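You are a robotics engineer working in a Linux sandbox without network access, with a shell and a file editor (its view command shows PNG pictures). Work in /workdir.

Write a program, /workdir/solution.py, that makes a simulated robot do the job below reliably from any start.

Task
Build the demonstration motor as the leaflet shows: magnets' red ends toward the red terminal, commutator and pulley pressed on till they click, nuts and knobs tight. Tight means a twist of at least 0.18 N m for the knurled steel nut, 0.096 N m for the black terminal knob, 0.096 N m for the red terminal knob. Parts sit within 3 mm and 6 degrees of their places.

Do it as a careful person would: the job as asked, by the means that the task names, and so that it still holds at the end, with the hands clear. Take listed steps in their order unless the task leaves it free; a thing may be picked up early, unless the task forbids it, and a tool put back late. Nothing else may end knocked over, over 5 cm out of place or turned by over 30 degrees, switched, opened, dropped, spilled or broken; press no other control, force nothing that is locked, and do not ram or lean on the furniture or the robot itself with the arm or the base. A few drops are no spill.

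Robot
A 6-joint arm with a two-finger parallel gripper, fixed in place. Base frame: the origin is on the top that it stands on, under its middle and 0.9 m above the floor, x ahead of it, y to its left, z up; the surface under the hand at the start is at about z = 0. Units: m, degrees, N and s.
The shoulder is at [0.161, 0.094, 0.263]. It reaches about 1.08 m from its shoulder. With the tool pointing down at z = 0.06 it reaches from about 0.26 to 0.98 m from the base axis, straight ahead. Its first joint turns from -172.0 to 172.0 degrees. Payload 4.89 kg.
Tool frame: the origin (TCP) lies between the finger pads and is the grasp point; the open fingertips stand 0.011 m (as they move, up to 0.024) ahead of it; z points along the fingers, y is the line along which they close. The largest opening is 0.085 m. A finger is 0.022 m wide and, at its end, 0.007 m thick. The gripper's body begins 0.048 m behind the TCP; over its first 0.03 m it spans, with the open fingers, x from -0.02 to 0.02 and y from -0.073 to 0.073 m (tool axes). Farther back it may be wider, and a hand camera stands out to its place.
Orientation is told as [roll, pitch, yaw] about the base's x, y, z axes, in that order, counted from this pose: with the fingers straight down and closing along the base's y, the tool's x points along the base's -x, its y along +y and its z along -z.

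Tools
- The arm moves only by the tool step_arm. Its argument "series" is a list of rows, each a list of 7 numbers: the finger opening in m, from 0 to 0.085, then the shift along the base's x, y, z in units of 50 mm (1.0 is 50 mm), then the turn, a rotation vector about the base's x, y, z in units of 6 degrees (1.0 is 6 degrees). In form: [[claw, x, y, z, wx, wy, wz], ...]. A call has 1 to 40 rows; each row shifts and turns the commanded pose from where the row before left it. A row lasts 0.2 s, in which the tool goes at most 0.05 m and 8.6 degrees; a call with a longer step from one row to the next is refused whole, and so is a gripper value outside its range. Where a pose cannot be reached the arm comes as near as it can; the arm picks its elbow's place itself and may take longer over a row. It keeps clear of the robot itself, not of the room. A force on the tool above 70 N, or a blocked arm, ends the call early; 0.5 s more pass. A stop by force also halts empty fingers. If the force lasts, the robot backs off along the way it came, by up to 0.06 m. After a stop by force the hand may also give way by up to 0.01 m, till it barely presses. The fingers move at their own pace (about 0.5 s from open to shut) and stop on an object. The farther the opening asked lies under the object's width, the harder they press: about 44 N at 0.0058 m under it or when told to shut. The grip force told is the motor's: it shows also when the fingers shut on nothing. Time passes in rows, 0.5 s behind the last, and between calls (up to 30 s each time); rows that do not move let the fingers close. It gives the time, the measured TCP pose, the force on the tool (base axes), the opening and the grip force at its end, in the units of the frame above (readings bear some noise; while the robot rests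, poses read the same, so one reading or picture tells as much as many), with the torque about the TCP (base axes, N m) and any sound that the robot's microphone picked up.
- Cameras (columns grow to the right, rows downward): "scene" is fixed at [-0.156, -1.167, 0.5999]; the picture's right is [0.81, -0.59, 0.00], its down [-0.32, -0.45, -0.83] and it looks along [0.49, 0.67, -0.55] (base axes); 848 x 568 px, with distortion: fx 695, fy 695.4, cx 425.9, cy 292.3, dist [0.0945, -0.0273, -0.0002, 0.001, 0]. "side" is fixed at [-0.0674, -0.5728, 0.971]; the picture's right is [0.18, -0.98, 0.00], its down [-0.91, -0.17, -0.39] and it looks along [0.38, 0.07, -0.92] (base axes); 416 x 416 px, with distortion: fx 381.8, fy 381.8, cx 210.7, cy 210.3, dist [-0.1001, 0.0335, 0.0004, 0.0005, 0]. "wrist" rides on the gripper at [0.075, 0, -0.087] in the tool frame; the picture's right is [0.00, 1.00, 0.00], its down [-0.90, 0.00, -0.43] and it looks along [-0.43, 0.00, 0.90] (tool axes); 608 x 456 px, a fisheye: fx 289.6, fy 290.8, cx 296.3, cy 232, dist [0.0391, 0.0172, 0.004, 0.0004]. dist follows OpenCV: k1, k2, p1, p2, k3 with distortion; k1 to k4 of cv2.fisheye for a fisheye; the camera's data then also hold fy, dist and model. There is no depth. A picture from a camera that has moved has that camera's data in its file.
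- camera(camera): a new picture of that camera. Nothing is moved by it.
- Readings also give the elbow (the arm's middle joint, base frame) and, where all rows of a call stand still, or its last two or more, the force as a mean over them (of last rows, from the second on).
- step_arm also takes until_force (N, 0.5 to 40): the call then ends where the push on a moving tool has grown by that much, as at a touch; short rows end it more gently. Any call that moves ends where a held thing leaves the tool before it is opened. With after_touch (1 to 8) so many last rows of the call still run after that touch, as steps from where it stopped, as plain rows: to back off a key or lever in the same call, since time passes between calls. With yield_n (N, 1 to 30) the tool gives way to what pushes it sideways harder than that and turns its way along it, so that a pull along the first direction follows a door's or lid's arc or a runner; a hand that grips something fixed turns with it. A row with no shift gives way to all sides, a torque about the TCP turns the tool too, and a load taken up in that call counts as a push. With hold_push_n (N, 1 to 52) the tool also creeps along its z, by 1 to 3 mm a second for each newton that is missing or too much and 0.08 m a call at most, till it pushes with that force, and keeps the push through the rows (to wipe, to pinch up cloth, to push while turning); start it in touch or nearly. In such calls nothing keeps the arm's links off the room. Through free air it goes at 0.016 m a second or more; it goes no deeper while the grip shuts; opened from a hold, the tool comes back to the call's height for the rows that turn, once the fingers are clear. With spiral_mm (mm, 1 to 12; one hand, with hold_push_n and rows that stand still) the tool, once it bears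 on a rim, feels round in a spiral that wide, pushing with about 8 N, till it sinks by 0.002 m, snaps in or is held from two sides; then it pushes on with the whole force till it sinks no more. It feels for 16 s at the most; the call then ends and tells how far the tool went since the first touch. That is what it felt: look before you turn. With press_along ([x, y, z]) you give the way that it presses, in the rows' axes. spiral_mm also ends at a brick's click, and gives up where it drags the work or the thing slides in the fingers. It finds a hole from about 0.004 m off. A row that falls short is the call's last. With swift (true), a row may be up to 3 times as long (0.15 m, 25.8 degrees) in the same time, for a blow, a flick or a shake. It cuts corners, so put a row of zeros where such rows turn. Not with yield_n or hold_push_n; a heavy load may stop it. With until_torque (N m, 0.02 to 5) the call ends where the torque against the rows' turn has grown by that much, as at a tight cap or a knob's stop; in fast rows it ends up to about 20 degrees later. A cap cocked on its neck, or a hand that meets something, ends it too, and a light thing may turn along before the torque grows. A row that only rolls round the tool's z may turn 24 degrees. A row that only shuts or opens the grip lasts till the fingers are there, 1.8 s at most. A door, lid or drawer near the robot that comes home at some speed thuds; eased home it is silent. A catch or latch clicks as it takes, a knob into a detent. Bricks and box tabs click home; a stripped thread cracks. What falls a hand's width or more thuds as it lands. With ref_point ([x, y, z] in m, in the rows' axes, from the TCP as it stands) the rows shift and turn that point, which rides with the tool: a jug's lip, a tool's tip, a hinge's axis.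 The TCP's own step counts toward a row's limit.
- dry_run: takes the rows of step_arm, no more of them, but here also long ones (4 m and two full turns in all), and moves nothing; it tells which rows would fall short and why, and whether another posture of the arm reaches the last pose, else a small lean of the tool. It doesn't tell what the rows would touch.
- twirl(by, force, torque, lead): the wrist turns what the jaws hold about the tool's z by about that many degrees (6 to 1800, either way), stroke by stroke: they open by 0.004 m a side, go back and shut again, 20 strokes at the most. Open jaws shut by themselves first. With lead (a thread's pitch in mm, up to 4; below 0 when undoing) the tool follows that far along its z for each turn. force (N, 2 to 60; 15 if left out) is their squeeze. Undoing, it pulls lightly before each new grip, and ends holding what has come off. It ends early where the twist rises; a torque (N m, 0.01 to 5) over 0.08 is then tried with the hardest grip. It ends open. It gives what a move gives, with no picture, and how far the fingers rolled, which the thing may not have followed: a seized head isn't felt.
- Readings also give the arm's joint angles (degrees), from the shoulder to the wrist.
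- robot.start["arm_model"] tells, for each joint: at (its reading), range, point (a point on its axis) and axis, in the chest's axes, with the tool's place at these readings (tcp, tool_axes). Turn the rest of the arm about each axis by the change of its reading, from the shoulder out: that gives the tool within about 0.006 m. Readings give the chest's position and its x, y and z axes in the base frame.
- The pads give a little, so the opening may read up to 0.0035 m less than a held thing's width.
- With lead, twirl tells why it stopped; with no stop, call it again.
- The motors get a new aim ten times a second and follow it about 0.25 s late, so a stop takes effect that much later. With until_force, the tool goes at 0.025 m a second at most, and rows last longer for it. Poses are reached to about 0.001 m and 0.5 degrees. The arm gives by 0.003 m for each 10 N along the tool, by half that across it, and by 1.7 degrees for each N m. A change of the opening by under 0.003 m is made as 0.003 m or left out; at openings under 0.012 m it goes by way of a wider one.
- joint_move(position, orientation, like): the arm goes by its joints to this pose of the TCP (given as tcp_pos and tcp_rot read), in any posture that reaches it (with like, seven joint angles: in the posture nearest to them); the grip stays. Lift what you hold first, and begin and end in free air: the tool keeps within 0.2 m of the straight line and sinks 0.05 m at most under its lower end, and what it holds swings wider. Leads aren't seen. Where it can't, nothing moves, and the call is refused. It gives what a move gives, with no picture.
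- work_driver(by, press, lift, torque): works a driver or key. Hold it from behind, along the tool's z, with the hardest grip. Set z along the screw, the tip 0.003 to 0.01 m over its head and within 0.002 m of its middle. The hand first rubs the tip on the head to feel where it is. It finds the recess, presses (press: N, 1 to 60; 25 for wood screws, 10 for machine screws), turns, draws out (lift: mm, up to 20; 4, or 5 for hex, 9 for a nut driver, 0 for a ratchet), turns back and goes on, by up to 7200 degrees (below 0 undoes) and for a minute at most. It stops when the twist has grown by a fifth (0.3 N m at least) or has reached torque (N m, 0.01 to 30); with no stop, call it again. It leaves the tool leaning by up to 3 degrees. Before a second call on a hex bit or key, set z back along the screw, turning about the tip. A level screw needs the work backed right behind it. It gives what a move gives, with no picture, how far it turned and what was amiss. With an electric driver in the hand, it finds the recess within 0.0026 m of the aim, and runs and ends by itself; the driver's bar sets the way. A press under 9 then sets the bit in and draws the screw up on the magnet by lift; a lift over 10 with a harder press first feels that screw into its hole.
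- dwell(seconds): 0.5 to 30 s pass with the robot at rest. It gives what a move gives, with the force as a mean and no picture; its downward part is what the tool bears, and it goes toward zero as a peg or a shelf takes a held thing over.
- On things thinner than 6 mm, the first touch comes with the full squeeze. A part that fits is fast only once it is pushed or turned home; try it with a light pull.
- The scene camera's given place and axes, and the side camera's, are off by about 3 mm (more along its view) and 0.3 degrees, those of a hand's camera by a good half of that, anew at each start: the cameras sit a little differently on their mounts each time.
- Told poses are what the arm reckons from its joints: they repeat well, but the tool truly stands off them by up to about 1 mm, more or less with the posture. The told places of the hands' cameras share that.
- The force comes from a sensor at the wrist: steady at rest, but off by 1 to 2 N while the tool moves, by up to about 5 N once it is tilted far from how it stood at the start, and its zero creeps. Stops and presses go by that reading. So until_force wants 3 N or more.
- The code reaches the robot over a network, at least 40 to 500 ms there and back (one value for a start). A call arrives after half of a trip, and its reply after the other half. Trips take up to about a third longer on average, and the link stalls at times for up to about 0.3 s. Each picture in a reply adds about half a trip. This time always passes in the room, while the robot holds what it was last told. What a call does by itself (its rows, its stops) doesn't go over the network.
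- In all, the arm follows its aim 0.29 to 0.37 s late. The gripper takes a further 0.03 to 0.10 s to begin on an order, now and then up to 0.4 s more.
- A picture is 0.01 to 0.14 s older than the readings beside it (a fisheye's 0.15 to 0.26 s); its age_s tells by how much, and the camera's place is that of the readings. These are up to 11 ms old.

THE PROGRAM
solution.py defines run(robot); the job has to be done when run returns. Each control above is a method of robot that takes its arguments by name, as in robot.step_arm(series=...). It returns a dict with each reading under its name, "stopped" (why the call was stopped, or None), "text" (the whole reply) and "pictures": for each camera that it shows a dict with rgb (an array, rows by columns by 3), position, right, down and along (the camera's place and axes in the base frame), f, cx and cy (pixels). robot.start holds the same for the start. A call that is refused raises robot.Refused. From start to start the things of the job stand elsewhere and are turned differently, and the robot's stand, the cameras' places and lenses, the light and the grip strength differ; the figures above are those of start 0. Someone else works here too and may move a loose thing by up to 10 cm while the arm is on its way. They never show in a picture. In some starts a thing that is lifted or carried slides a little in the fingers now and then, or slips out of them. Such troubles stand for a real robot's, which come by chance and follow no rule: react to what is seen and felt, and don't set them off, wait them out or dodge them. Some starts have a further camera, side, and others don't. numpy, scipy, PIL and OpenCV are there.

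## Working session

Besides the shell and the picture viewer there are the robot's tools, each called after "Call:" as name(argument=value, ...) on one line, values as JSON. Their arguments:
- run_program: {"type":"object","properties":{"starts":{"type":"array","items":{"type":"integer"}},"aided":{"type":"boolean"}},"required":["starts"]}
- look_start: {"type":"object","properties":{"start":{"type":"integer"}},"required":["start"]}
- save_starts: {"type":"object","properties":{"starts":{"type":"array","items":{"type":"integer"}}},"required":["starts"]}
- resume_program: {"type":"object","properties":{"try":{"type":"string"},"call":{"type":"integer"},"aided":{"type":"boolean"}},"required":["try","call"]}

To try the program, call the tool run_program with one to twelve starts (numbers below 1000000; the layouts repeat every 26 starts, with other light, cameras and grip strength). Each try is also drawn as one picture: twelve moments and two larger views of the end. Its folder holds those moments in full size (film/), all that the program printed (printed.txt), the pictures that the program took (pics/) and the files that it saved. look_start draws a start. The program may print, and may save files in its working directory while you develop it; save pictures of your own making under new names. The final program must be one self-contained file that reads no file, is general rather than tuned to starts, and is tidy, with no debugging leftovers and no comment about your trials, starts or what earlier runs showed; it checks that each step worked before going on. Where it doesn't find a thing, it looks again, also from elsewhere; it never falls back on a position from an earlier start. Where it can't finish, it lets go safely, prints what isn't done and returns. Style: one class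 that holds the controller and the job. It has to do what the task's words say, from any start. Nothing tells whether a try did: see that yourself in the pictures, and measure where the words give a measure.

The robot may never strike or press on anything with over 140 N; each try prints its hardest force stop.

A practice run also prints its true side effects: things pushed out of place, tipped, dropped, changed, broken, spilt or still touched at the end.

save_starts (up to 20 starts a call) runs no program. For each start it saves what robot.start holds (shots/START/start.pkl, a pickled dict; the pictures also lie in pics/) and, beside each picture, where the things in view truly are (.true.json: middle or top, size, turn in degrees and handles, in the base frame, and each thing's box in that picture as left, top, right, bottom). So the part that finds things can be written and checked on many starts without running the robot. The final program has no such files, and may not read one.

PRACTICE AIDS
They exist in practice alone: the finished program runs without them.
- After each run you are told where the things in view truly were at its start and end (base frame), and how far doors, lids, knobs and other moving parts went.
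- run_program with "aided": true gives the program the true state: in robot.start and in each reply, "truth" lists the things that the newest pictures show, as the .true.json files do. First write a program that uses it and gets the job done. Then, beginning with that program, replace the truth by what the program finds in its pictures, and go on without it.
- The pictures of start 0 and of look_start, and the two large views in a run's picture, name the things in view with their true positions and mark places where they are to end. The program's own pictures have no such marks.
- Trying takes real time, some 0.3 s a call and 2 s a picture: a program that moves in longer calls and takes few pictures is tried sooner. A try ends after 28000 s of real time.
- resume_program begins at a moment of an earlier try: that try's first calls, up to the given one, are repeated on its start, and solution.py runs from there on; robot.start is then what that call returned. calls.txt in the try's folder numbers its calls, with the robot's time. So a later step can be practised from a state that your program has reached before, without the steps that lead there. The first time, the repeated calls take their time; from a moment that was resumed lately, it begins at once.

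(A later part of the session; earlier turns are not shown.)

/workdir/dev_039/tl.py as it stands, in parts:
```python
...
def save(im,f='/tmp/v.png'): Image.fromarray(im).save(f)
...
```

```bash
cd /workdir; head -60 runs/040_start200/log.txt | cut -c1-200; cat dev/p4b_find.py
```

```text
  #1 t5 find_base/look_at/travel  n15 tcp [ 229. -265.  335.] F[-0.3  0.4  0. ] Tz-0.01 w85.1 j7 -8
   pic 1 find_base/look_at/look
  #3 t9 find_base/look_at/travel  n15 tcp [ 232. -614.  335.] F[-0.2  0.3  0.2] Tz0.00 w85.1 j7 4
   pic 2 find_base/look_at/look
  #5 t13 find_base/look_at/travel  n12 tcp [ 183. -864.  326.] F[-0.1 -0.6  0.6] Tz0.00 w85.1 j7 -2
   pic 3 find_base/look_at/look
  #7 t18 take_stock/look_at/travel  n15 tcp [  6.3 -24.2 221.1] F[-0.1  0.3 -0.2] Tz-0.01 w85.1 j7 76
   pic 4 take_stock/look_at/look
  #9 t23 take_stock/look_at/travel  n15 tcp [ 24.2   0.1 221.6] F[-0.2  0.2  0. ] Tz0.00 w85.1 j7 3
   pic 5 take_stock/look_at/look
  #11 t28 take_stock/look_at/travel  n17 tcp [ -1.3  25.1 221.7] F[-0.3  0.3  0.2] Tz-0.02 w85.1 j7 -84
   pic 6 take_stock/look_at/look
  #13 t36 survey/look_at/travel  n19 tcp [-204.5 -150.   172.5] F[-0.3  1.  -0.2] Tz0.04 w85.1 j7 6
   pic 7 survey/look_at/look
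  #15 t40 survey/look_at/travel  n11 tcp [   5.6 -196.1  169.3] F[-0.4  0.   0.2] Tz0.02 w85.1 j7 2
   pic 8 survey/look_at/look
  #17 t43 survey/look_at/travel  n10 tcp [ 169.  -195.1  177.9] F[0.1 0.  0.6] Tz0.00 w85.1 j7 4
   pic 9 survey/look_at/look
  #19 t46 survey/look_at/travel  n10 tcp [275.9 -80.  171.7] F[0.5 0.1 0.8] Tz-0.05 w85.1 j7 -3
   pic 10 survey/look_at/look
  #21 t50 survey/look_at/travel  n13 tcp [245.5 204.7 171. ] F[0.5 0.5 1. ] Tz-0.04 w85.1 j7 1
   pic 11 survey/look_at/look
  #23 t54 survey/look_at/travel  n9 tcp [129.7 145.7 178.3] F[-0.1  0.6  0.3] Tz0.00 w85.1 j7 -2
   pic 12 survey/look_at/look
  #25 t57 survey/look_at/travel  n11 tcp [-70.7 145.6 177.7] F[-0.2  0.8 -0. ] Tz0.00 w85.1 j7 3
   pic 13 survey/look_at/look
  #27 t61 survey/look_at/travel  n11 tcp [-263.1  250.5  177.8] F[-0.3  0.7  0.3] Tz-0.01 w85.1 j7 5
   pic 14 survey/look_at/look
  #29 t64 survey/look_at/travel  n11 tcp [-231.2   35.   177.9] F[-0.4  0.6  0.3] Tz-0.02 w85.1 j7 -4
   pic 15 survey/look_at/look
     guess bridge [250.  35.  22.] tilt 0 score 0.88
     guess bar magnet [  29. -152.    8.] tilt 0 score 0.91
     guess bar magnet [-245.   -2.   16.] tilt 0 score 0.86
     guess rotor [-256.  280.   60.] tilt 0 score 0.84
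     guess black knob [-154. -153.    8.] tilt 0 score 0.79
     guess brush holder [193.  43.  45.] tilt 0 score 0.81
     guess black knob [174.  43.  27.] tilt 89 score 0.54
     guess brush holder [193.  97.  45.] tilt 0 score 0.74
     guess black knob [173.  97.  25.] tilt 86 score 0.62
     guess pillar [178. 150.  48.] tilt 0 score 0.74
     guess pillar [244. 150.  48.] tilt 0 score 0.71
     guess pole shoe [-172.   62.   33.] tilt 0 score 0.67
     guess pole shoe [-306.  -39.   23.] tilt 0 score 0.68
     guess pole shoe [-306.  -40.   23.] tilt 0 score 0.68
     guess pulley [-102. -114.   10.] tilt 0 score 0.69
     guess knurled nut [ 210. -241.    7.] tilt 0 score 0.87
     guess knurled nut [319. 129.   7.] tilt 0 score 0.66
     guess knurled nut [ 211. -242.    6.] tilt 0 score 0.87
     guess knurled nut [231. 298.  13.] tilt 90 score 0.38
     guess commutator [ -65. -210.    8.] tilt 0 score 0.59
     guess commutator [ -65. -209.    8.] tilt 0 score 0.59
     guess commutator [-115.  402.    9.] tilt 180 score 0.43
     guess red knob [ 88. 156.   9.] tilt 0 score 0.85
     guess black knob [-154. -153.    8.] tilt 0 score 0.79
     guess flanged bush [213. -59.  18.] tilt 0 score 0.85
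     guess bearing cup [213. -59.  19.] tilt 0 score 0.58
     guess bearing cup [-105. -109.   28.] tilt 90 score 0.36
     guess bearing cup [  91. -155.   11.] tilt 0 score 0.77
   find_parts missing [] cpu 52
   mount [-0.7 -0.1 -3.7 -2.9  5.4  5.1] table [226.4 202.5 167.5] base [ 231.5 -627.3    0. ] -90.1 [('pedestal', array([-627. , -232.3,    0. ])), ('tray', array([-211.7,   35.1,    0. ])), ('tray w


# ---------------------------------------------------------------- finding things

class Sweep:
    """The shades that some pictures show at the points of a box over the bench."""

    def __init__(self, views, pose, low, high, cell, heights):
        self.cell, self.yaw = cell, yaw_of(pose)
        grid = np.meshgrid(*(np.arange(a, b, cell) for a, b in zip(low, high)), heights, indexing="ij")
        self.points = apply(pose, np.stack(grid, -1))
        self.shades = []
        for view in views:
            pixels = view.pixel(view.project(self.points))
            weight = view.clear[pixels] * np.clip(0.25 / norm(self.points - view.eye), 0.5, 1) ** 2
            self.shades.append((np.flatnonzero(weight), weight[weight > 0], view.shade[pixels][weight > 0]))

    def evidence(self, paints):
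        """For each point, how well the pictures agree that it has one of these paints (-1 to 1)."""
        table = paint_table()[paints].max(0)
        total, weights = np.zeros((2, self.points.size // 3), np.float32)
        for seen, weight, shade in self.shades:
            total[seen] += weight * table[shade]
            weights[seen] += weight
        return (total / (weights + 0.3)).reshape(self.points.shape[:3])

    def inside(self, thing, margin):
        near = norm(self.points - thing.middle) < thing.shape.radius + margin
        near[near] = thing.depth_of(self.points[near]) > -margin
        return near

    def blobs(self, kind, free):
        """For each point, how likely the heart of a thing of this kind lies there (0 to 2)."""
        evidence = self.evidence(kind.paints) + 1
        centre, round_it = (cv2.GaussianBlur(layer, (0, 0), k * kind.girth / self.cell).reshape(evidence.shape)
                            for k, layer in ((0.8, evidence * free), (3, evidence)))
        return centre - 0.8 * round_it

    def peaks(self, blobs, apart):
        """The points where the blobs are strongest. Each is rubbed out as it is given."""
        while blobs.max() > 0.15:
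            place = self.points[np.unravel_index(blobs.argmax(), blobs.shape)]
            blobs[norm(self.points - place) < apart] = 0
            yield place

    def footprints(self, kind, free, count):
        """The poses at which a large thing's outline fits best round a patch of its paint."""
        evidence = np.where(free, self.evidence(kind.paints), 0)[..., 0].clip(0, 1).astype(np.float32)
        half = (kind.shape.high - kind.shape.low)[:2] / 2
        reach = int((norm(half) + 0.02) / self.cell)
        offsets = np.moveaxis(np.mgrid[-reach:reach + 1, -reach:reach + 1], 0, -1) * self.cell
        fits = []
        for yaw in range(0, 180, 2):
            outside = (np.abs(offsets @ flat(yaw=yaw)[:2, :2]) - half).max(-1)
            stencil = np.clip(-outside / self.cell, -0.5, 0.5) * (outside < 0.02)
            fits.append(cv2.filter2D(evidence, -1, stencil / stencil[stencil > 0].sum(), borderType=cv2.BORDER_CONSTANT))
        fit, yaws, points = np.max(fits, 0), 2 * np.argmax(fits, 0), self.points[:, :, 0]
        poses = []
        while len(poses) < count and fit.max() > 0.12:
            best = np.unravel_index(fit.argmax(), fit.shape)
            poses.append(flat(*points[best][:2], 0, yaws[best] + self.yaw))
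            fit[norm(points - points[best]) < half.min()] = 0
        return poses


def rough_scores(shape, poses, views):
    """A quick measure, for many poses at once, of how much of the pictures a shape accounts for."""
    turns, places = poses[:, :3, :3].transpose(0, 2, 1), poses[:, None, :3, 3]
    faces, edges = shape.few_faces, shape.few_edges
    scores, looks = np.zeros(len(poses)), looks_of(faces, poses)
    for view in views:
        eye = (view.eye - places) @ poses[:, :3, :3]
        area = np.maximum(dot(unit(eye - faces["point"]), faces["area"]), 0)
        pixels = view.pixel(view.project(faces["point"] @ turns + places))
        paint = paint_table()[looks, view.shade[pixels]] * view.clear[pixels]
        scores += 4 * (area * paint).sum(1) / norm(faces["area"]).sum()
        left, right = (eye[:, 0] @ edges[side].T > dot(edges["point"], edges[side]) for side in ("left", "right"))
        which, edge = np.nonzero(left != right)
        spots, ends = (view.project((points[edge, None] @ turns[which] + places[which])[:, 0])
                       for points in (edges["point"], edges["point"] + edges["run"]))
        plain = view.edges_at(spots, unit(ends - spots)[:, ::-1] * [1, -1])
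        scores += np.bincount(which, plain, len(poses)) / (np.bincount(which, minlength=len(poses)) + 1)
    return scores / len(views)


@lru_cache(maxsize=None)
def attitudes(kind):
    """Orientations of every sort, each with the kind's heart at the origin."""
    spins = [flat(yaw=yaw) for yaw in ([0] if kind.round else range(0, 360, 24))]
    return np.array([tipped(axis) @ spin for axis in sphere(100) for spin in spins]) @ frame(-kind.heart)


def resting(kind, rests, place, floor):
    """Poses of a part in these rests on the floor, turned every way, with its heart over a place."""
    levels = {floor.under(place, margin).round(3) for margin in (-0.012, 0, kind.shape.radius / 2)}
    poses = [flat(*place[:2], level, yaw) @ shifted(rest, -apply(rest, kind.heart) * [1, 1, 0])
             for rest in rests for level in levels if level < place[2] + 0.02
             for yaw in range(0, 360, 360 if kind.round and abs(rest[2, 2]) > 0.99 else 10)]
    return np.reshape(poses, (-1, 4, 4))


def rough_poses(kind, poses, views, spread, count):
    """From the best of these poses, a few that account better for the pictures, found by ever smaller random steps."""
    dice = np.random.default_rng(0)
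    order, chosen = np.argsort(-rough_scores(kind.shape, poses, views)), []
    for pose in poses[order[:200]]:
        if len(chosen) < count and all(kind.angle_between(pose, other) > 30 or abs((pose - other)[2] @ [*kind.heart, 1]) > 4 * MM
                                       for other in chosen):
            chosen.append(pose)
    best, tries = np.array(chosen), 40
    spread = np.r_[np.multiply(spread[:3], max(MM, kind.shape.radius / 20)), np.radians(spread[3:])]
    for size in (1, 1, 0.7, 0.5, 0.35, 0.25, 0.15):
        steps = dice.normal(size=(len(best), tries, 6)) * size * spread
        steps[:, 0] = 0
        poses = np.repeat(best @ frame(kind.heart), tries, 0)
        poses[:, :3, :3] = Rotation.from_rotvec(steps[..., 3:].reshape(-1, 3)).as_matrix() @ poses[:, :3, :3]
        poses[:, :3, 3] += steps[..., :3].reshape(-1, 3)
        poses = poses @ frame(-kind.heart)
        winners = rough_scores(kind.shape, poses, views).reshape(-1, tries).argmax(1)
        best = poses[np.arange(len(best)) * tries + winners]
    return list(best)


def table_colour(views, centre, radius):
    """The commonest colour that these pictures of one camera show on the bench round a point."""
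    points = np.mgrid[-radius:radius:60j, -radius:radius:60j, 0:1].reshape(3, -1).T + centre * [1, 1, 0]
    colours = np.vstack([view.smooth[view.pixel(view.project(points))][view.sees(points)] for view in views])
    offness = tones(colours) - tones(TABLE_COLOUR)
    likely = (norm(offness[:, 1:]) < 0.25) & (np.abs(offness[:, 0]) < 0.7)
    if likely.sum() < 50:
        return TABLE_COLOUR
    colours, offness = colours[likely], offness[likely]
    some = offness[::1 + len(offness) // 400, 1:]
    alike = norm(some[:, None] - offness[:, 1:]) < 0.025
    bare = alike[(alike.sum(1) * np.exp(-(norm(some) / 0.2) ** 2)).argmax()]
    return np.median(colours[bare & (offness[:, 0] >= np.median(offness[bare, 0]))], 0)


def clearest(views, thing, others, count, least=0.0):
    """Sightings of a thing in the pictures that show most of it."""
    points = apply(thing.pose, thing.shape.few_faces["point"][:60])
    near = sorted(views, key=lambda view: -(view.sees(points) / norm(points - view.eye)).sum())[:count + 3]
    sightings = [Sighting(thing, view, others) for view in near]
    sightings = [sighting for sighting in sightings if sighting.share(thing.pose) > least]
    return sorted(sightings, key=lambda s: -s.share(thing.pose) / norm(s.view.eye - thing.middle))[:count]


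def merit(sightings, pose):
    """From about 0.2 for a chance likeness to 1 for a thing that the pictures show just so."""
    edges, paint = likeness(sightings, pose)
    return 0.65 * edges + 0.35 * paint


def support(sightings, pose):
    """How much of the pictures a pose explains, to choose between poses that look nearly the same."""
    length, borne_out, _, painted = sum((s.match(pose) for s in sightings), np.zeros(4))
    return borne_out - 0.35 * length + 0.2 * painted


Guess = namedtuple("Guess", "score thing")


def distinct(guesses, known):
    """The guesses, best first, less those that overlap a better one or a known thing."""
    kept = []
    for guess in sorted(guesses, key=lambda g: -g.score):
        points = apply(guess.thing.pose, guess.thing.shape.few_faces["point"])
        if all((other.depth_of(points) > -MM).mean() <= 0.25 for other in known + [g.thing for g in kept]):
            kept.append(guess)
    return kept


class Bench:
    """What is known to be where."""

    LOW, HIGH = np.array([-0.42, -0.345]), np.array([0.52, 0.385])
    ABSENT, GONE, DOUBTFUL, FAINT, SURE = 0.25, 0.33, 0.45, 0.63, 0.68

    def __init__(self):
        self.base = None
        self.fixtures = [Thing(PEDESTAL, np.eye(4))]
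        self.loose, self.built, self.phantoms = [], [], []

    def things(self, but=None):
        return [thing for thing in [self.base, *self.fixtures, *self.built, *self.loose] if thing not in (None, but)]

    def missing(self, kind):
        return kind.count - sum(thing.kind is kind for thing in self.things())

    def move_base(self, pose):
        for thing in self.built:
            thing.pose = pose @ inverse(self.base.pose) @ thing.pose
        self.base.pose = pose

    @staticmethod
    def find_large(kinds, views, sweep, free, tries, others):
        """The large thing of one of these kinds whose outline the pictures bear out best, or None."""
        best = 0, None
        for footprint in sweep.footprints(kinds[0], free, tries):
            for kind, yaw in product(kinds, (0, 180)):
                thing = Thing(kind, footprint @ flat(yaw=yaw) @ frame(-kind.shape.middle * [1, 1, 0]))
                sightings = clearest(views, thing, others, 4)
                for slide in {LEAFLET: (0, -0.02, 0.02), RACK: (0, -0.008, 0.008)}.get(kind, (0,)):
                    pose = fit_edges(sightings, thing.pose @ flat(slide), (6, 6, 0, 0, 0, 2), (6, 4, 3, 2))
                    length, borne_out, _, _ = sum((s.match(pose) for s in sightings), np.zeros(4))
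                    if borne_out - 0.2 * length > best[0]:
                        best = borne_out - 0.2 * length, Thing(kind, pose)
        return best[1]

    def find_base(self, views, guess):
        """The base, if the pictures show it near a pose."""
        sweep = Sweep(views, guess, (-0.3, -0.25), (0.3, 0.25), 4 * MM, [PLATE * MM])
        base = self.find_large([BASE], views, sweep, True, 1, [])
        return base if base and merit(clearest(views, base, [], 3), base.pose) > self.GONE else None

    def find_fixtures(self, views):
        for kinds, height, tries in (((PLAIN_TRAY, FITTED_TRAY), 9 * MM, 1), ((RACK,), 18 * MM, 1), ((LEAFLET,), 0, 3)):
            sweep = Sweep(views, self.base.pose, (-0.9, -0.35), (0.55, 0.5), 5 * MM, [height])
            for _ in range(sum(self.missing(kind) for kind in kinds)):
                free = Terrain(self.things(), self.base.middle, 1.0, 4 * MM).under(sweep.points, 0.01) == 0
                found = self.find_large([kind for kind in kinds if self.missing(kind)], views, sweep, free, tries, self.things())
                self.fixtures += [found] if found else []

    def follow_trays(self, views):
        """Finds anew the trays that these pictures show, in case they have been moved."""
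        for tray in [thing for thing in self.fixtures if thing.kind in (PLAIN_TRAY, FITTED_TRAY)]:
            others = self.things(but=tray)
            sightings = clearest([view for view in views if norm(view.eye - tray.middle) < 0.35], tray, others, 4, least=0.4)
            if len(sightings) > 1 and likeness(sightings, tray.pose)[0] < 0.4:
                sweep = Sweep(views, tray.pose, (-0.22, -0.3), (0.22, 0.3), 5 * MM, [9 * MM])
                free = Terrain(others, tray.middle, 0.5, 4 * MM).under(sweep.points, 0.01) == 0
                found = self.find_large([tray.kind], views, sweep, free, 1, others) or tray
                tray.pose = max(tray.pose, found.pose, key=lambda pose: likeness(sightings, pose)[0])

    def identify(self, kind, place, views, floor):
        """The best guess for a part of this kind near a place: upright, else in another rest, else any way round."""
        def rating(pose):
            return merit(sightings, pose) - self.unrest(kind, pose, floor)

        sightings = clearest(views, Thing(kind, frame(place - kind.heart)), self.things(), 4)
        best = Guess(0, None)
        for rests, count, favour in ((kind.rests[:1], 3, 0.05), (kind.rests[1:], 5, 0.02), (None, 5 if kind.round else 10, 0)):
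            spread, centre = (3, 3, 0.2, 0, 0, 8) if rests else (3, 3, 3, 12, 12, 12), place
            for _ in range(2):
                if len(sightings) < 2 or best.score > self.SURE and kind.tilt(best.thing.pose) < 5:
                    break
                poses = resting(kind, rests, centre, floor) if rests else frame(centre) @ attitudes(kind)
                if not len(poses):
                    break
                if best.thing and not rests:
                    poses = np.array([best.thing.pose, *poses])
                poses = rough_poses(kind, poses, [s.view for s in sightings[:3]], spread, count)
                poses = [fit_edges(sightings, pose, spread, (4, 3, 2)) for pose in poses]
                pose = max(poses, key=rating)
                if rating(pose) + favour < max(0.3, best.score - 0.15):
                    break
                pose = self.polish(kind, pose, sightings, spread)
                score = rating(pose) + favour - self.vagueness(pose, sightings)
                best = max(best, Guess(score, Thing(kind, pose)), key=lambda g: g.score)
                centre, before = apply(pose, kind.heart), centre
                if norm((centre - before)[:2]) < 5 * MM:
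                    break
        return best

    @staticmethod
    def polish(kind, pose, sightings, spread):
        """Tries the poses that are easily taken for this one: turned over, or slid along the part's own axes."""
        slides = np.vstack([np.eye(3), -np.eye(3)]) * max(4 * MM, kind.shape.radius / 8)
        for changes in (kind.lookalikes, [np.eye(4), *map(frame, slides)]):
            poses = [pose @ change for change in changes if spread[2] > 1 or abs((pose @ change - pose)[2, 3]) < MM
                     or change[:3, :3].trace() < 0]
            pose = max((fit_edges(sightings, pose, spread, (3, 2, 1.5)) for pose in poses), key=lambda p: support(sightings, p))
        return pose

    @staticmethod
    def vagueness(pose, sightings):
        """A fine for a pose that fits hardly better than those beside it, as chance likenesses along a strip do."""
        beside = [pose @ frame(side * 0.01 * axis) for axis in np.eye(3) for side in (1, -1) if abs(pose[2, :3] @ axis) < 0.7]
        return 2 * np.clip(max(merit(sightings, other) for other in beside) - merit(sightings, pose) + 0.07, 0, 0.08)

    @staticmethod
    def unrest(kind, pose, floor):
        """A fine for a pose at which a part would float over the things under it, or sink into them."""
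        floating, sunk = (floor.headroom(pose[None], kind.shape.probes, margin)[0] for margin in (0.006, -0.012))
        return 25 * max(floating - 2 * MM, -sunk - 2 * MM, 0)

    def find_parts(self, views, low, high, heights):
        """Looks for the missing parts in a box that is given in the base's frame."""
        sweep = Sweep(views, self.base.pose, np.maximum(low, self.LOW), np.minimum(high, self.HIGH), 4 * MM, heights)
        decor = [thing for thing in self.fixtures if thing.kind in (RACK, LEAFLET, PEDESTAL)]
        free = Terrain(decor, self.base.middle, 0.7, 4 * MM).under(sweep.points, 4 * MM) == 0
        for thing in self.things():
            free &= ~sweep.inside(thing, -3 * MM if thing.kind not in PARTS else 4 * MM)
        for kind in filter(self.missing, PARTS):
            rivals = [other for other in PARTS if other.paints == kind.paints and self.missing(other)]
            floor = Terrain(self.things(), self.base.middle, 0.7, 2 * MM)
            phantoms = [thing for thing in self.phantoms if thing.kind is kind]
            alike = [thing for thing in self.loose if set(thing.kind.paints) & set(kind.paints)] + phantoms
            unexplained = free & (Terrain(alike, self.base.middle, 0.7, 4 * MM).under(sweep.points, 4 * MM) == 0)
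            blobs, guesses = sweep.blobs(kind, unexplained), []
            for place in self.usual_places(kind):
                blobs += unexplained & (norm(sweep.points - place) < 6 * MM)
            for place in self.likely_places(kind, sweep.peaks(blobs, 3 * kind.girth), views, floor):
                guess = max((self.identify(rival, place, views, floor) for rival in rivals), key=lambda g: g.score)
                if guess.score > self.DOUBTFUL:
                    blobs[sweep.inside(guess.thing, 8 * MM)] = 0
                    if guess.thing.kind is kind:
                        guesses = distinct([*guesses, guess], self.loose + self.built + phantoms)
                if sum(guess.score > self.SURE for guess in guesses) >= self.missing(kind):
                    break
            for score, thing in guesses[:self.missing(kind)]:
                thing.score, thing.doubtful = score, score < self.SURE or kind.tilt(thing.pose) > 5
                self.loose.append(thing)
                free &= ~sweep.inside(thing, 4 * MM)

    def likely_places(self, kind, peaks, views, floor):
        """The plainest patches of a kind's paint; then, of the next, those that a part at rest would account for best."""
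        def promise(place):
            near = sorted(views, key=lambda view: -(view.sees(place) / norm(place - view.eye)))[:3]
            poses = resting(kind, kind.rests, place, floor)
            return rough_scores(kind.shape, poses, near).max() if len(poses) else -1

        yield from islice(peaks, self.missing(kind) + 7)
        yield from sorted(islice(peaks, 80), key=promise, reverse=True)[:6]

    def usual_places(self, kind):
        """Pillars look much like the bench, so the tray's pegs are tried first for them."""
        return [apply(tray.pose, peg * MM + UP * 0.046) for tray in self.fixtures for peg in PEGS
                if tray.kind is FITTED_TRAY and kind is PILLAR]

    def distrust(self, part, keep=False):
        """Has a part looked at anew. Unless it is kept, one that never showed clearly is taken for a chance likeness."""
        part.doubtful = True
        if part.score < self.FAINT and not keep:
            self.loose.remove(part)
            self.phantoms.append(part)

    def review(self, views):
        """Follows the loose parts that these pictures show well. Forgets, and returns, those that are gone."""
        gone = []
        for thing in self.loose:
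            near = [view for view in views if norm(view.eye - thing.middle) < 0.33]
            sightings = clearest(near, thing, self.things(but=thing), 3, least=0.6)
            turn = 0 if thing.kind.round and tilt_of(thing.pose) < 5 else 2
            pose = fit_edges(sightings, thing.pose, (2, 2, 0, 0, 0, turn), (4, 3, 2, 1.5))
            if sightings and merit(sightings, pose) < self.GONE:
                gone.append(thing)
            elif any(norm((sighting.view.eye - thing.middle)[:2]) < 0.12 for sighting in sightings):
                thing.pose = pose
        self.loose = [thing for thing in self.loose if thing not in gone]
        return gone

    def confirms(self, part, views, least=ABSENT):
        """Whether nothing in the pictures speaks against a part being where it is taken to be."""
        sightings = clearest(views, part, self.things(but=part), 3, least=0.25)
        pose = fit_edges(sightings, part.pose, (1, 1, 1, 1, 1, 1), (3, 2, 1.5))
        return not sightings or merit(sightings, pose) > least and norm(apply(pose, part.shape.middle) - part.middle) < 3 * MM
```

```bash
cd /workdir; ls runs/040_start200/pics | sed -n '290,320p'; cat dev/p2_models.py | sed -n 120,199p
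```

```text
423_wrist.png
425_wrist.json
425_wrist.png
427_wrist.json
427_wrist.png
429_wrist.json
429_wrist.png
431_wrist.json
431_wrist.png
433_wrist.json
433_wrist.png
435_wrist.json
435_wrist.png
437_wrist.json
437_wrist.png
439_wrist.json
439_wrist.png
445_wrist.json
445_wrist.png
447_wrist.json
447_wrist.png
456_wrist.json
456_wrist.png
458_wrist.json
458_wrist.png
463_wrist.json
463_wrist.png
466_wrist.json
466_wrist.png
472_wrist.json
472_wrist.png
           [(17.7, (0, 0, 14), None), (20, (0, 0, 10), ALONG_Z)])
SHOE = Kind("pole shoe", shoe_prisms(), [IRON], ["x"],
            [(36, (0, 0, z), ALONG_Y) for z in (34, 23, 12)] + [(16, (0, 0, z), ALONG_X) for z in (34, 12)]
            + [(46, (0, 0, 23), ALONG_Z)], count=2)
MAGNET = Kind("bar magnet", [block(27.5, 21.8, 0, 16, paint, at=(x, 0, 0)) for x, paint in ((13.75, RED), (-13.75, BLUE))],
              [RED, BLUE], ["x"],
              [(22, (x, 0, 11), ALONG_Y) for x in (0, -12, 12)] + [(55, (0, 0, 8), ALONG_X), (16, (0, 0, 8), ALONG_Z)], count=2)
ROTOR = Kind("rotor", [rod(6, 0, 118, STEEL, sides=12), rod(40.4, 24.5, 40, COPPER), rod(32.2, 20.5, 44.5, COPPER),
                       rod(12, 40, 47.5, WHITE)], [COPPER], ["round"],
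             [(6, (0, 0, z), None) for z in (104, 80, 60)] + [(40.4, (0, 0, 32), None)])
COMMUTATOR = Kind("commutator", [rod(22, 0, 16, COPPER), spot(18.6, 16, WHITE), spot(8.6, 16.1, DARK), spot(8, 0, DARK, facing=-1)],
                  [COPPER, WHITE], ["round"], [(21.6, (0, 0, 10), None), (16, (0, 0, 8), ALONG_Z)])
BRUSH = Kind("brush holder", [block(15, 15.6, 0, 67, DARK), block(38.8, 5.8, 56.5, 62, BRASS, at=(-19.4, 0, 0)),
                              block(7.6, 4.6, 57, 62, IRON, at=(-41.7, 0, 0)), rod(7, 66, 69, BRASS, sides=12)], [DARK], [],
             [(15.8, (0, 0, z), ALONG_Y) for z in (56, 36)] + [(15.8, (0, 0, 30), ALONG_X)]
             + [(15.8, (0, 0, 10), line) for line in (ALONG_Y, ALONG_X)] + [(69, (0, 0, 34.5), ALONG_Z), (5.8, (-28, 0, 59), ALONG_Y)],
             count=2)
PILLAR = Kind("pillar", [rod(16.1, 0, 78, CREAM), spot(7.5, 78, DARK), spot(7.5, 0, DARK, facing=-1)], [CREAM], ["round", "x"],
              [(15.7, (0, 0, z), None) for z in (66, 39, 12)], count=2)
BRIDGE = Kind("bridge", [block(24, 128, 0, 8, STEEL)]
              + [spot(size, z, DARK, facing=1 if z else -1, at=(0, y, 0))
                 for size, y in ((12.5, 0), (7, 52), (7, -52)) for z in (8, 0)], [STEEL], ["x", "y", "z"],
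              [(24, (0, y, 5), ALONG_X) for y in (0, -20, 20)] + [(8, (0, 20, 4), ALONG_Z)])
BUSH = Kind("flanged bush", [rod(19.8, 7, 18, BRASS), rod(12, 0, 7.5, BRASS), spot(7.6, 18, BRASS), spot(6.5, 0, BRASS, facing=-1)],
            [BRASS], ["round"], [(19.7, (0, 0, 14), None), (18, (0, 0, 9), ALONG_Z)])
NUT = Kind("knurled nut", [rod(26, 4, 13.5, STEEL), rod(14, 0, 4.5, STEEL), spot(7.2, 13.5, DARK), spot(7.2, 0, DARK, facing=-1)],
           [STEEL, IRON], ["round"], [(25.3, (0, 0, 9), None), (13.5, (0, 0, 6.7), ALONG_Z)], count=2)
PULLEY = Kind("pulley", [rod(35.2, 16.6, 20, YELLOW), rod(35.2, 10.2, 13.6, YELLOW), rod(33, 11, 19, DARK), rod(17.5, 0, 11, DARK)],
              [YELLOW], ["round"], [(35.5, (0, 0, 15), None), (20, (0, 0, 10), ALONG_Z)])
RED_KNOB = knob_kind("red knob", RED)
BLACK_KNOB = knob_kind("black knob", DARK)
PARTS = [BRIDGE, MAGNET, ROTOR, BRUSH, PILLAR, SHOE, PULLEY, NUT, COMMUTATOR, RED_KNOB, BLACK_KNOB, BUSH, CUP]


class Thing:
    """A thing of some kind, or a bare shape, at a pose in the robot's frame."""

    def __init__(self, what, pose):
        self.kind, self.shape = (what, what.shape) if isinstance(what, Kind) else (None, what)
        self.pose, self.doubtful, self.score = pose, False, 1.0

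    @property
    def middle(self):
        return apply(self.pose, self.shape.middle)

    def depth_of(self, points):
        """How far inside the thing each point lies; negative outside."""
        return -self.shape.distance(apply(inverse(self.pose), points))


# ---------------------------------------------------------------- the hand

HAND_DOWN = np.diag([-1.0, 1.0, -1.0, 1.0])
CAMERA = frame((0.0751, 0, -0.0868), (0, -25.48, 0)) @ flat(yaw=90)
FULLY_OPEN = 0.085


def tip_reach(opening):
    """How far the fingertips stand ahead of the TCP at this opening."""
    return np.sqrt(0.0571 ** 2 - (opening / 2 - 0.0049) ** 2) - 0.0325


@lru_cache(maxsize=None)
def hand_shape(opening_mm, whole=True):
    """The fingers in the tool frame; if whole, with the camera and the last link of the arm."""
    inner, tip = opening_mm / 2, tip_reach(opening_mm * MM) / MM
    wide, back = 60 + 0.12 * opening_mm, -66 - 0.15 * opening_mm
    finger = [([(inner, tip), (inner, tip - 38), (inner + 7, tip - 38), (inner + 7, tip)], 11),
              ([(inner + 6, tip - 4), (inner + 6, tip - 44), (inner + 13.5, tip - 44), (inner + 13.5, tip - 4)], 9),
              ([(inner + 2, tip - 36), (inner + 2, tip - 50), (inner + 32, tip - 50), (inner + 32, tip - 42),
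                (inner + 13.5, tip - 35)], 14),
              ([(inner + 2, tip - 40), (5, -80), (20, -86), (inner + 14, tip - 40)], 20),
              ([(inner + 20, tip - 45), (25, -90), (wide, back - 18), (wide + 2, back), (inner + 33, tip - 45)], 14)]
    prisms = [prism((np.array(outline) * [side, 1])[::side], -half, half, DARK, turn=[120 / 3 ** 0.5] * 3)
              for outline, half in finger for side in (1, -1)]
    prisms.append(block(40, 50, -80, -50, DARK))
    if whole:
        prisms += [rod(77, -160, -80, DARK), rod(88, -295, -159, DARK), block(21, 34, -118, -82, DARK, at=(-45.5, 0, 0)),
                   block(36, 32, -114, -78, DARK, at=(79, 0, 0)), block(30, 20, -128, -98, DARK, at=(50, 0, 0))]
    return Shape(prisms, step=5)
```

```bash
cd /workdir; grep -n "mount \[" runs/040_start200/log.txt | cut -c1-900; grep -n "LEAFLET =" -B1 -A6 dev/p2_models.py; grep -n "RACK =" -A5 dev/p2_models.py; cd runs/040_start200/pics; python3 -c "
from PIL import Image
import glob
fs=['022_wrist.png','002_wrist.png','381_wrist.png','391_wrist.png','393_wrist.png','398_wrist.png']
import os
fs=[f for f in fs if os.path.exists(f)]
print(fs)
ims=[Image.open(f).convert('RGB') for f in fs]
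W,H=ims[0].size
o=Image.new('RGB',(W*3,H*2))
for i,im in enumerate(ims): o.paste(im,(i%3*W,i//3*H))
o.save('/tmp/a.png')
"
```

```text
60:   mount [-0.7 -0.1 -3.7 -2.9  5.4  5.1] table [226.4 202.5 167.5] base [ 231.5 -627.3    0. ] -90.1 [('pedestal', array([-627. , -232.3,    0. ])), ('tray', array([-211.7,   35.1,    0. ])), ('tray with holders', array([212.3,  35.3,   0. ])), ('rack', array([-377.8,   30.1,    0. ])), ('leaflet', array([113.3, 297.9,   0. ])), ('leaflet', array([-382.9,  506.2,    0. ]))] cpu 61
104-BASE = Kind("base", base_prisms(), [GREEN], step=3)
105:LEAFLET = Kind("leaflet", [block(424, 3, 0, 297, PAPER, at=(0, 1.5, 0), turn=(-29, 0, 0))], [PAPER], count=2, step=8)
106-PLAIN_TRAY = Kind("tray", [block(131, 279, 0, 9, WOOD), rod(16, 8, 25, WOOD, at=(36, 106, 0)),
107-                           spot(8, 25, DARK, at=(36, 106, 0))], [WOOD], step=4)
108-PEGS = np.array([(x, 115.5, 0) for x in (-33, 33)])
109-FITTED_TRAY = Kind("tray with holders",
110-                   [block(131, 279, 0, 9, WOOD), rod(20, 8, 17, WOOD, at=(-37.6, -55, 0)), spot(13, 17, DARK, at=(-37.6, -55, 0))]
111-                   + [wall for y in (7.5, 62.5) for wall in fence(19, 19, 2, 8, 19, WOOD, at=(-37.8, y, 0))]
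114:RACK = Kind("rack", [block(96, 248, 0, 18, WOOD)]
115-            + [block(36 if x * y > 1000 else 18, 36, 17, 42, ANY, at=(x, y, 0)) for x in (-25, 25) for y in (-93, -31, 31, 93)],
116-            [WOOD], step=4)
117-PEDESTAL = Kind("pedestal", [block(290, 365, 0, 104, DARK, at=(25, -38, 0))], [DARK], step=30)
118-
119-CUP = Kind("bearing cup", [rod(17.7, 0, 20, BRASS), spot(8, 20, BRASS)], [BRASS], ["round"],
['002_wrist.png', '381_wrist.png', '391_wrist.png']
```

View /tmp/a.png

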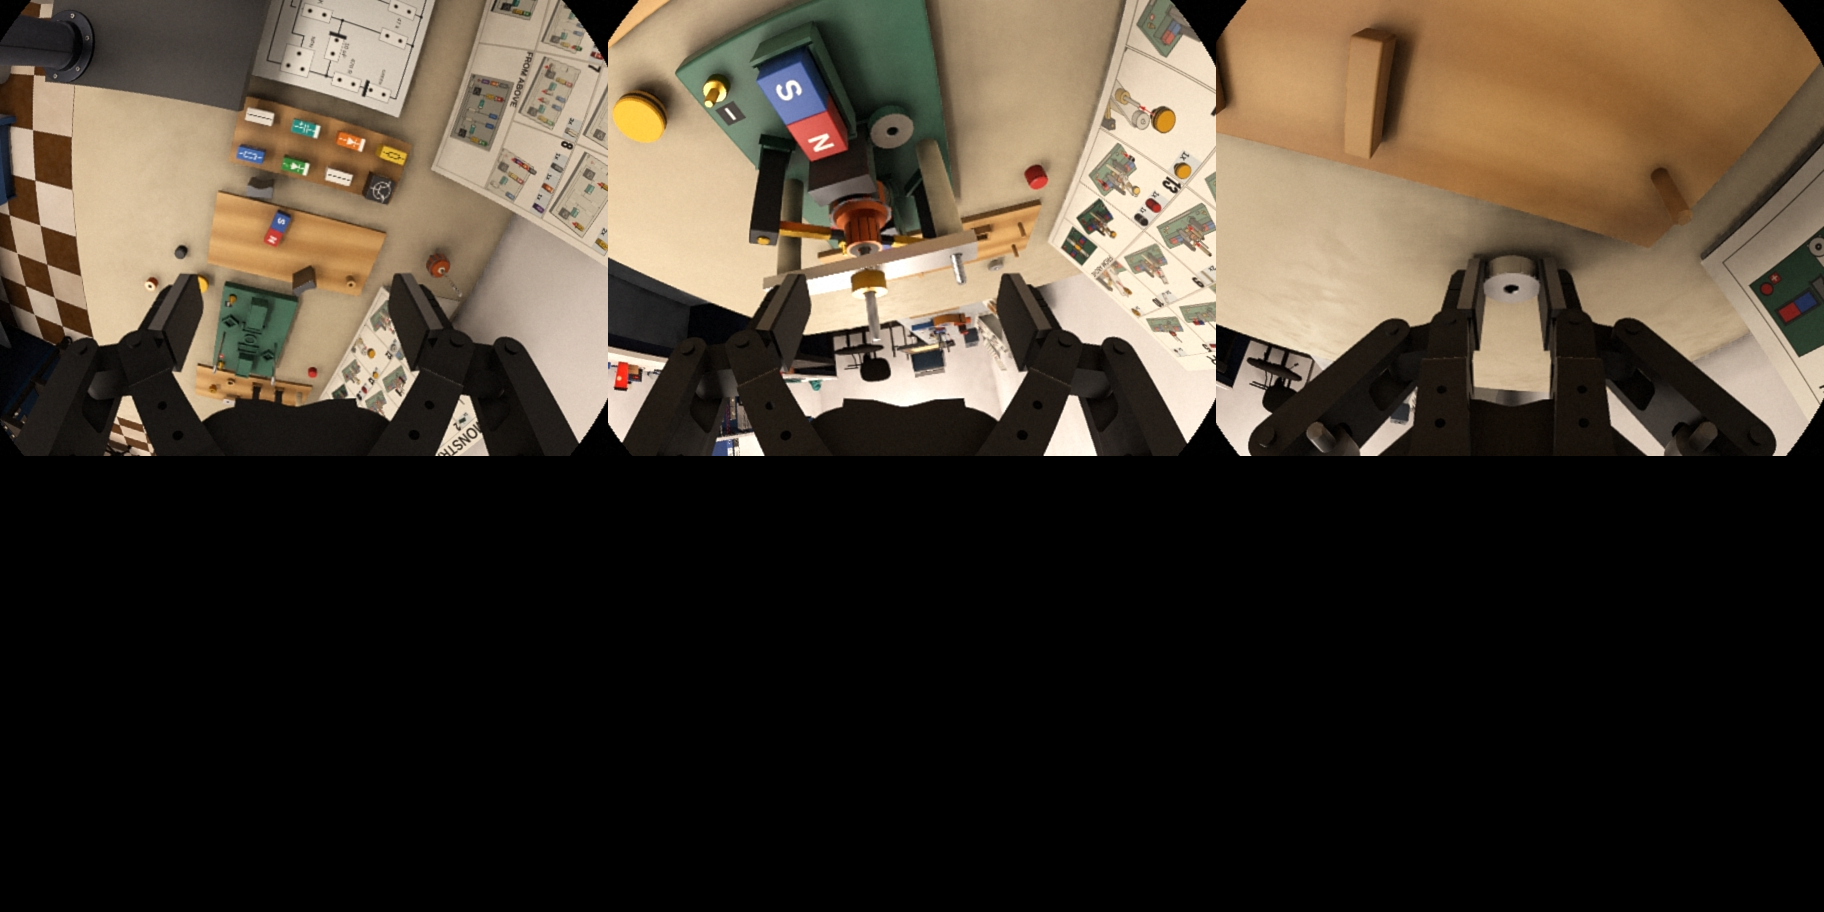

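```bash
cd /workdir; cat dev/p6_dev.py; cat dev/t34.py | head -40; cat dev/tall.py | head -60; ls shots
```

```text
# ---- dev only
import pickle, sys, time, traceback
np.set_printoptions(precision=1, suppress=True, linewidth=200)
LOG = open("log.txt", "w", buffering=1)
def log(*a): print(*a, file=LOG)
def inb(M, p): return (apply(inverse(M.bench.base.pose), p) * 1000).round(1) if M.bench.base else (np.array(p) * 1000).round()
class Spy:
    def __init__(s, robot): s.r = robot; s.start = robot.start; s.Refused = robot.Refused; s.states = []; s.npic = 0; s.n = 0; s.pending = []; s.t0 = time.time()
    def snap(s):
        M = s.M
        for p in s.pending:
            p.update(things=[((t.kind.name if t.kind else None), t.pose.copy()) for t in M.bench.things()], held=M.held and (M.held.kind.name, M.held.pose.copy()), mount=M.mount.copy(), table=M.table)
            s.states.append(p)
        if s.pending: pickle.dump(s.states, open("states.pkl", "wb"))
        s.pending = []
    def __getattr__(s, name):
        def call(**k):
            s.snap(); r = getattr(s.r, name)(**k); s.n += 1; M = s.M
            who = [f.name for f in traceback.extract_stack()[:-1] if f.name not in ("send", "persist", "build", "run", "<module>", "advance", "wrapper", "bring", "_run_code", "_run_module_as_main")][-3:]
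            if name == "camera":
                s.npic += 1; s.pending.append(dict(n=s.npic, tool=M.tool, width=M.reading["width"], who=who, time=M.reading["time"], meta={a: b for a, b in r["pictures"]["wrist"].items() if a != "rgb"})); log("   pic", s.npic, "/".join(who))
            elif name == "dry_run": log("   dry", str(r.get("would fall short"))[:200])
            else:
                known = ("time", "tcp_", "force", "torque", "width", "grasp_f", "joint", "elbow", "chest", "mean force")
                extra = [l.replace("the force on the tool changed by as much as was asked; the commanded pose now lies on the row's line, as far along as the tool got", "touch")[:110] for l in r["text"].split("\n") if not l.startswith(known)]
                old = M.reading; M.reading = r; T = M.tool; M.reading = old
                part = " part %s" % inb(M, (T @ inverse(M.hold))[:3, 3]) if M.held else ""
                opts = {a: b for a, b in k.items() if a not in ("series", "press_along")}
                log("  #%d t%.0f %s %s n%d tcp %s%s F%s Tz%.2f w%.1f j7 %.0f" % (s.n, r["time"], "/".join(who), opts or "", len(k.get("series", [])), inb(M, r["tcp_pos"]), part, np.array(r.get("mean force", r["force"])), r["torque"][2], r["width"] * 1000, r["joint angles"][-1]), *extra)
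            return r
        return call
def hook(cls, name, after):
    old = getattr(cls, name)
    def wrapper(self, *a, **k):
        t = time.process_time(); before = (self.held.pose.copy() if getattr(self, "held", None) else None, self.bench.base.pose.copy() if getattr(self, "bench", None) and self.bench.base else None)
        r = old(self, *a, **k); after(self, r, a, before, time.process_time() - t); return r
    setattr(cls, name, wrapper)
def _follow(M, r, a, b, dt):
    sg = Sighting(Thing(M.outline, M.held.pose), a[0], M.bench.things(), held=True); R = M.tool[:3, :3].T; m = M.held.shape.middle
    log("   follow snug %.2f slid" % sg.snugness(M.held.pose), R @ (apply(M.held.pose, m) - apply(b[0], m)) * 1000, R @ turn_between(b[0], M.held.pose))
hook(MotorBuilder, "follow", _follow)
hook(MotorBuilder, "locate_base", lambda M, r, a, b, dt: log("   base", r, (M.bench.base.pose - b[1])[:3, 3] * 1000, "%.2f" % (yaw_of(M.bench.base.pose) - yaw_of(b[1])), "like %.2f" % likeness([Sighting(M.bench.base, v, M.bench.things(but=M.bench.base) + [M.held] * bool(M.held)) for v in a[0]], M.bench.base.pose)[0]))
hook(MotorBuilder, "locate_rotor", lambda M, r, a, b, dt: log("   rotor top", inb(M, r)))
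hook(MotorBuilder, "plan", lambda M, r, a, b, dt: log("   plan", a[0].kind.name, inb(M, a[0].middle), "tilt %.0f" % a[0].kind.tilt(a[0].pose), r and "cost %.1f w%.0f gap %.0f lean %.0f/%.0f leeway %.3f" % (r.cost, r.width * 1000, r.gap * 1000, lean_of(r.part.pose @ r.grasp), lean_of(r.goal @ r.hold), Posture(r.part.pose @ r.grasp).leeway), "cpu %.1f" % dt))
hook(MotorBuilder, "free_stroke", lambda M, r, a, b, dt: log("   stroke", r[1], "roll %.0f" % Posture(r[0]).roll))
def _stock(M, r, a, b, dt): log("   mount", M.mount * 1000, "table", M.table, "base", M.bench.base.pose[:3, 3] * 1000, "%.1f" % yaw_of(M.bench.base.pose), [(t.kind.name, inb(M, t.pose[:3, 3])) for t in M.bench.fixtures], "cpu %.0f" % dt)
hook(MotorBuilder, "take_stock", _stock)
def _identify(B, r, a, b, dt):
    if r.score > .35: log("     guess", a[0].name, (apply(inverse(B.base.pose), r.thing.middle) * 1000).round(), "tilt %.0f score %.2f" % (a[0].tilt(r.thing.pose), r.score))
hook(Bench, "identify", _identify)
hook(Bench, "find_parts", lambda B, r, a, b, dt: log("   find_parts missing", [k.name for k in PARTS if B.missing(k)], "cpu %.0f" % dt))
def _review(B, r, a, b, dt):
    out = []
    for t in B.loose + r:
        sg = clearest([v for v in a[0] if norm(v.eye - t.middle) < .33], t, B.things(but=t), 3, least=.6)
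        if sg and (m := merit(sg, t.pose)) < .5: out.append("%s %.2f%s" % (t.kind.name, m, " GONE" * (t in r)))
    if out: log("   review", out)
hook(Bench, "review", _review)
def _confirms(B, r, a, b, dt):
    sg = clearest(a[1], a[0], B.things(but=a[0]), 3, least=.25); p = fit_edges(sg, a[0].pose, (1, 1, 1, 1, 1, 1), (3, 2, 1.5))
    log("   confirms", a[0].kind.name, r, len(sg), "%.2f" % merit(sg, p), (apply(p, a[0].shape.middle) - a[0].middle) * 1000, "at", (apply(inverse(B.base.pose), a[0].pose[:3, 3]) * 1000))
hook(Bench, "confirms", _confirms)
def _say(M, text):
    text = str(text); log("== t%.0f [%.0f s real, cpu %.0f] %s" % (M.reading["time"], time.time() - M.robot.t0, time.process_time(), text))
    if not text.endswith(": done") and "DROP" not in text and "moving the" not in text: print("%.0f %s" % (M.reading["time"], text))
MotorBuilder.say = _say
def run(robot):
    spy = Spy(robot); M = spy.M = MotorBuilder(spy)
    try: M.build()
    except Exception: log(traceback.format_exc()); print(traceback.format_exc()[-900:])
    spy.snap()
from vf import *
np.set_printoptions(precision=1,suppress=True,linewidth=200)
RUN='039_start206'
def scene():
    V=[fview(RUN,n) for n in (392,394,396,398)]
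    table=table_colour([fview(RUN,n) for n in (2,5,7)],np.array([.64,-.31,0]),.4)
    class R: Refused=KeyError
    r=R(); T=V[-1].tool; r.start=dict(tcp_pos=T[:3,3],tcp_rot=Rotation.from_matrix((T@HAND_DOWN)[:3,:3]).as_euler('xyz',degrees=True),width=.085,time=736); M=MotorBuilder(r); M.table=table
    b=M.bench; b.base=Thing(BASE,flat(.641,-.3123,0,-45))
    W=[fview(RUN,n) for n in (2,5,7,10,12,15)]
    for v in V+W: v.balance(table)
    b.move_base(fit_edges([Sighting(b.base,v) for v in W],b.base.pose,(4,4,0,0,0,2),(6,4,3,2,2,1.5),mount=M.mount))
    b.find_fixtures(W)
    for s in M.steps[:14]:
        M.record(s); s.part.pose=shifted(s.part.pose,-UP*s.thread)
    for k,p in ((PULLEY,(-.1,.15)),(RED_KNOB,(.05,.15)),(BLACK_KNOB,(.336,.18))): b.loose.append(Thing(k,b.base.pose@flat(*p)))
    return M,table
def views(M,ns):
    V=[fview(RUN,n) for n in ns]
    for v in V: v.mount(M.mount); v.balance(M.table)
    return V
def inb(M,p): return apply(inverse(M.bench.base.pose),p)*1000
if __name__=='__main__':
  M,table=scene(); b=M.bench
  for ns in ((392,394,396,398),(405,407,409,411),(418,420,422,424),(427,429,431,433),(441,443,445,447),(454,456,458,460)):
    V=views(M,ns); M.locate_base(V); n=len(b.loose)
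    b.find_parts(V,np.array([.02,-.04])-.03,np.array([.02,-.04])+.03,np.arange(0.008,0.16,0.009))
    for t in b.loose[n:]: print(ns,t.kind.name,inb(M,t.middle),'tilt %.0f score %.2f'%(tilt_of(t.pose),t.score))
    del b.loose[n:]
  part=Thing(NUT,b.base.pose@flat(.023,-.041,.0335)@frame(turn=(180,0,0))); b.loose.append(part)
  t0=time.time(); print([ (b.base.pose[:3,:3].T@s*1000)[:2].round().tolist() for s in M.ways_out(part)],time.time()-t0)
  p=M.nudge_plan(part); print(p.opening,p.on_top,lean_of(p.tool),inb(M,p.tool[:3,3]),b.base.pose[:3,:3].T@p.stroke*1000,time.time()-t0)
from tp import *
G=[]; old=Bench.identify
def ident(s,*a):
    g=old(s,*a); G.append(g); return g
Bench.identify=ident
F=pickle.load(open('furn.pkl','rb'))
for S in map(int,sys.argv[1:]):
    B,V=load_views(S); b=Bench(); b.base=Thing(BASE,B); t0=time.time(); b.find_fixtures(V); G.clear()
    pickle.dump([(t.kind.name,t.pose) for t in b.fixtures[1:]],open('/tmp/furn%d.pkl'%S,'wb'))
    print(S,[(t.kind.name[:6],*((inverse(B)@t.pose)[:2,3]*1000).round().tolist(),round(float(yaw_of(inverse(B)@t.pose)),1)) for t in b.fixtures[1:]])
    b.find_parts(V,b.LOW,b.HIGH,np.arange(0.008, 0.05, 0.009)); T=truth(S); line='   %.0fs '%(time.time()-t0); sc={id(g.thing):g.score for g in G}
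    for t in b.loose:
        m=min(T,key=lambda o:norm(o.middle-t.middle)); d=norm(m.middle-t.middle); line+='%s %.2f'%(t.kind.name[-4:],sc[id(t)])
        ok=m.kind is t.kind and d<.003 and abs(uptilt(t)-min(m.tilt,180-m.tilt))<6 and (m.tilt>3 or t.kind.angle_between(t.pose,m.pose)<6)
        if t.kind in (PULLEY,RED_KNOB) and d>.02: line+=' t%.0f'%uptilt(t)
        elif not ok: line+=' BAD(%s d%.0f t%.0f/%.0f a%.0f)'%(m.kind.name[-4:],d*1000,uptilt(t),m.tilt,t.kind.angle_between(t.pose,m.pose))
        line+=', '
    rej=[g for g in G if g.thing and g.thing not in b.loose and g.score>.4 and distinct([g],b.loose)]
    print(line,'MISSING' if len(b.loose)<18 else '',[k.name for k in PARTS if b.missing(k)],'rej',[(g.thing.kind.name[-4:],round(float(g.score),2)) for g in rej],flush=True)
    pickle.dump([(t.kind.name,t.pose) for t in b.loose],open('/tmp/loose%d.pkl'%S,'wb'))
0
1
10
11
12
13
14
15
16
17
18
19
2
20
21
22
23
24
25
3
4
5
6
7
8
9
```

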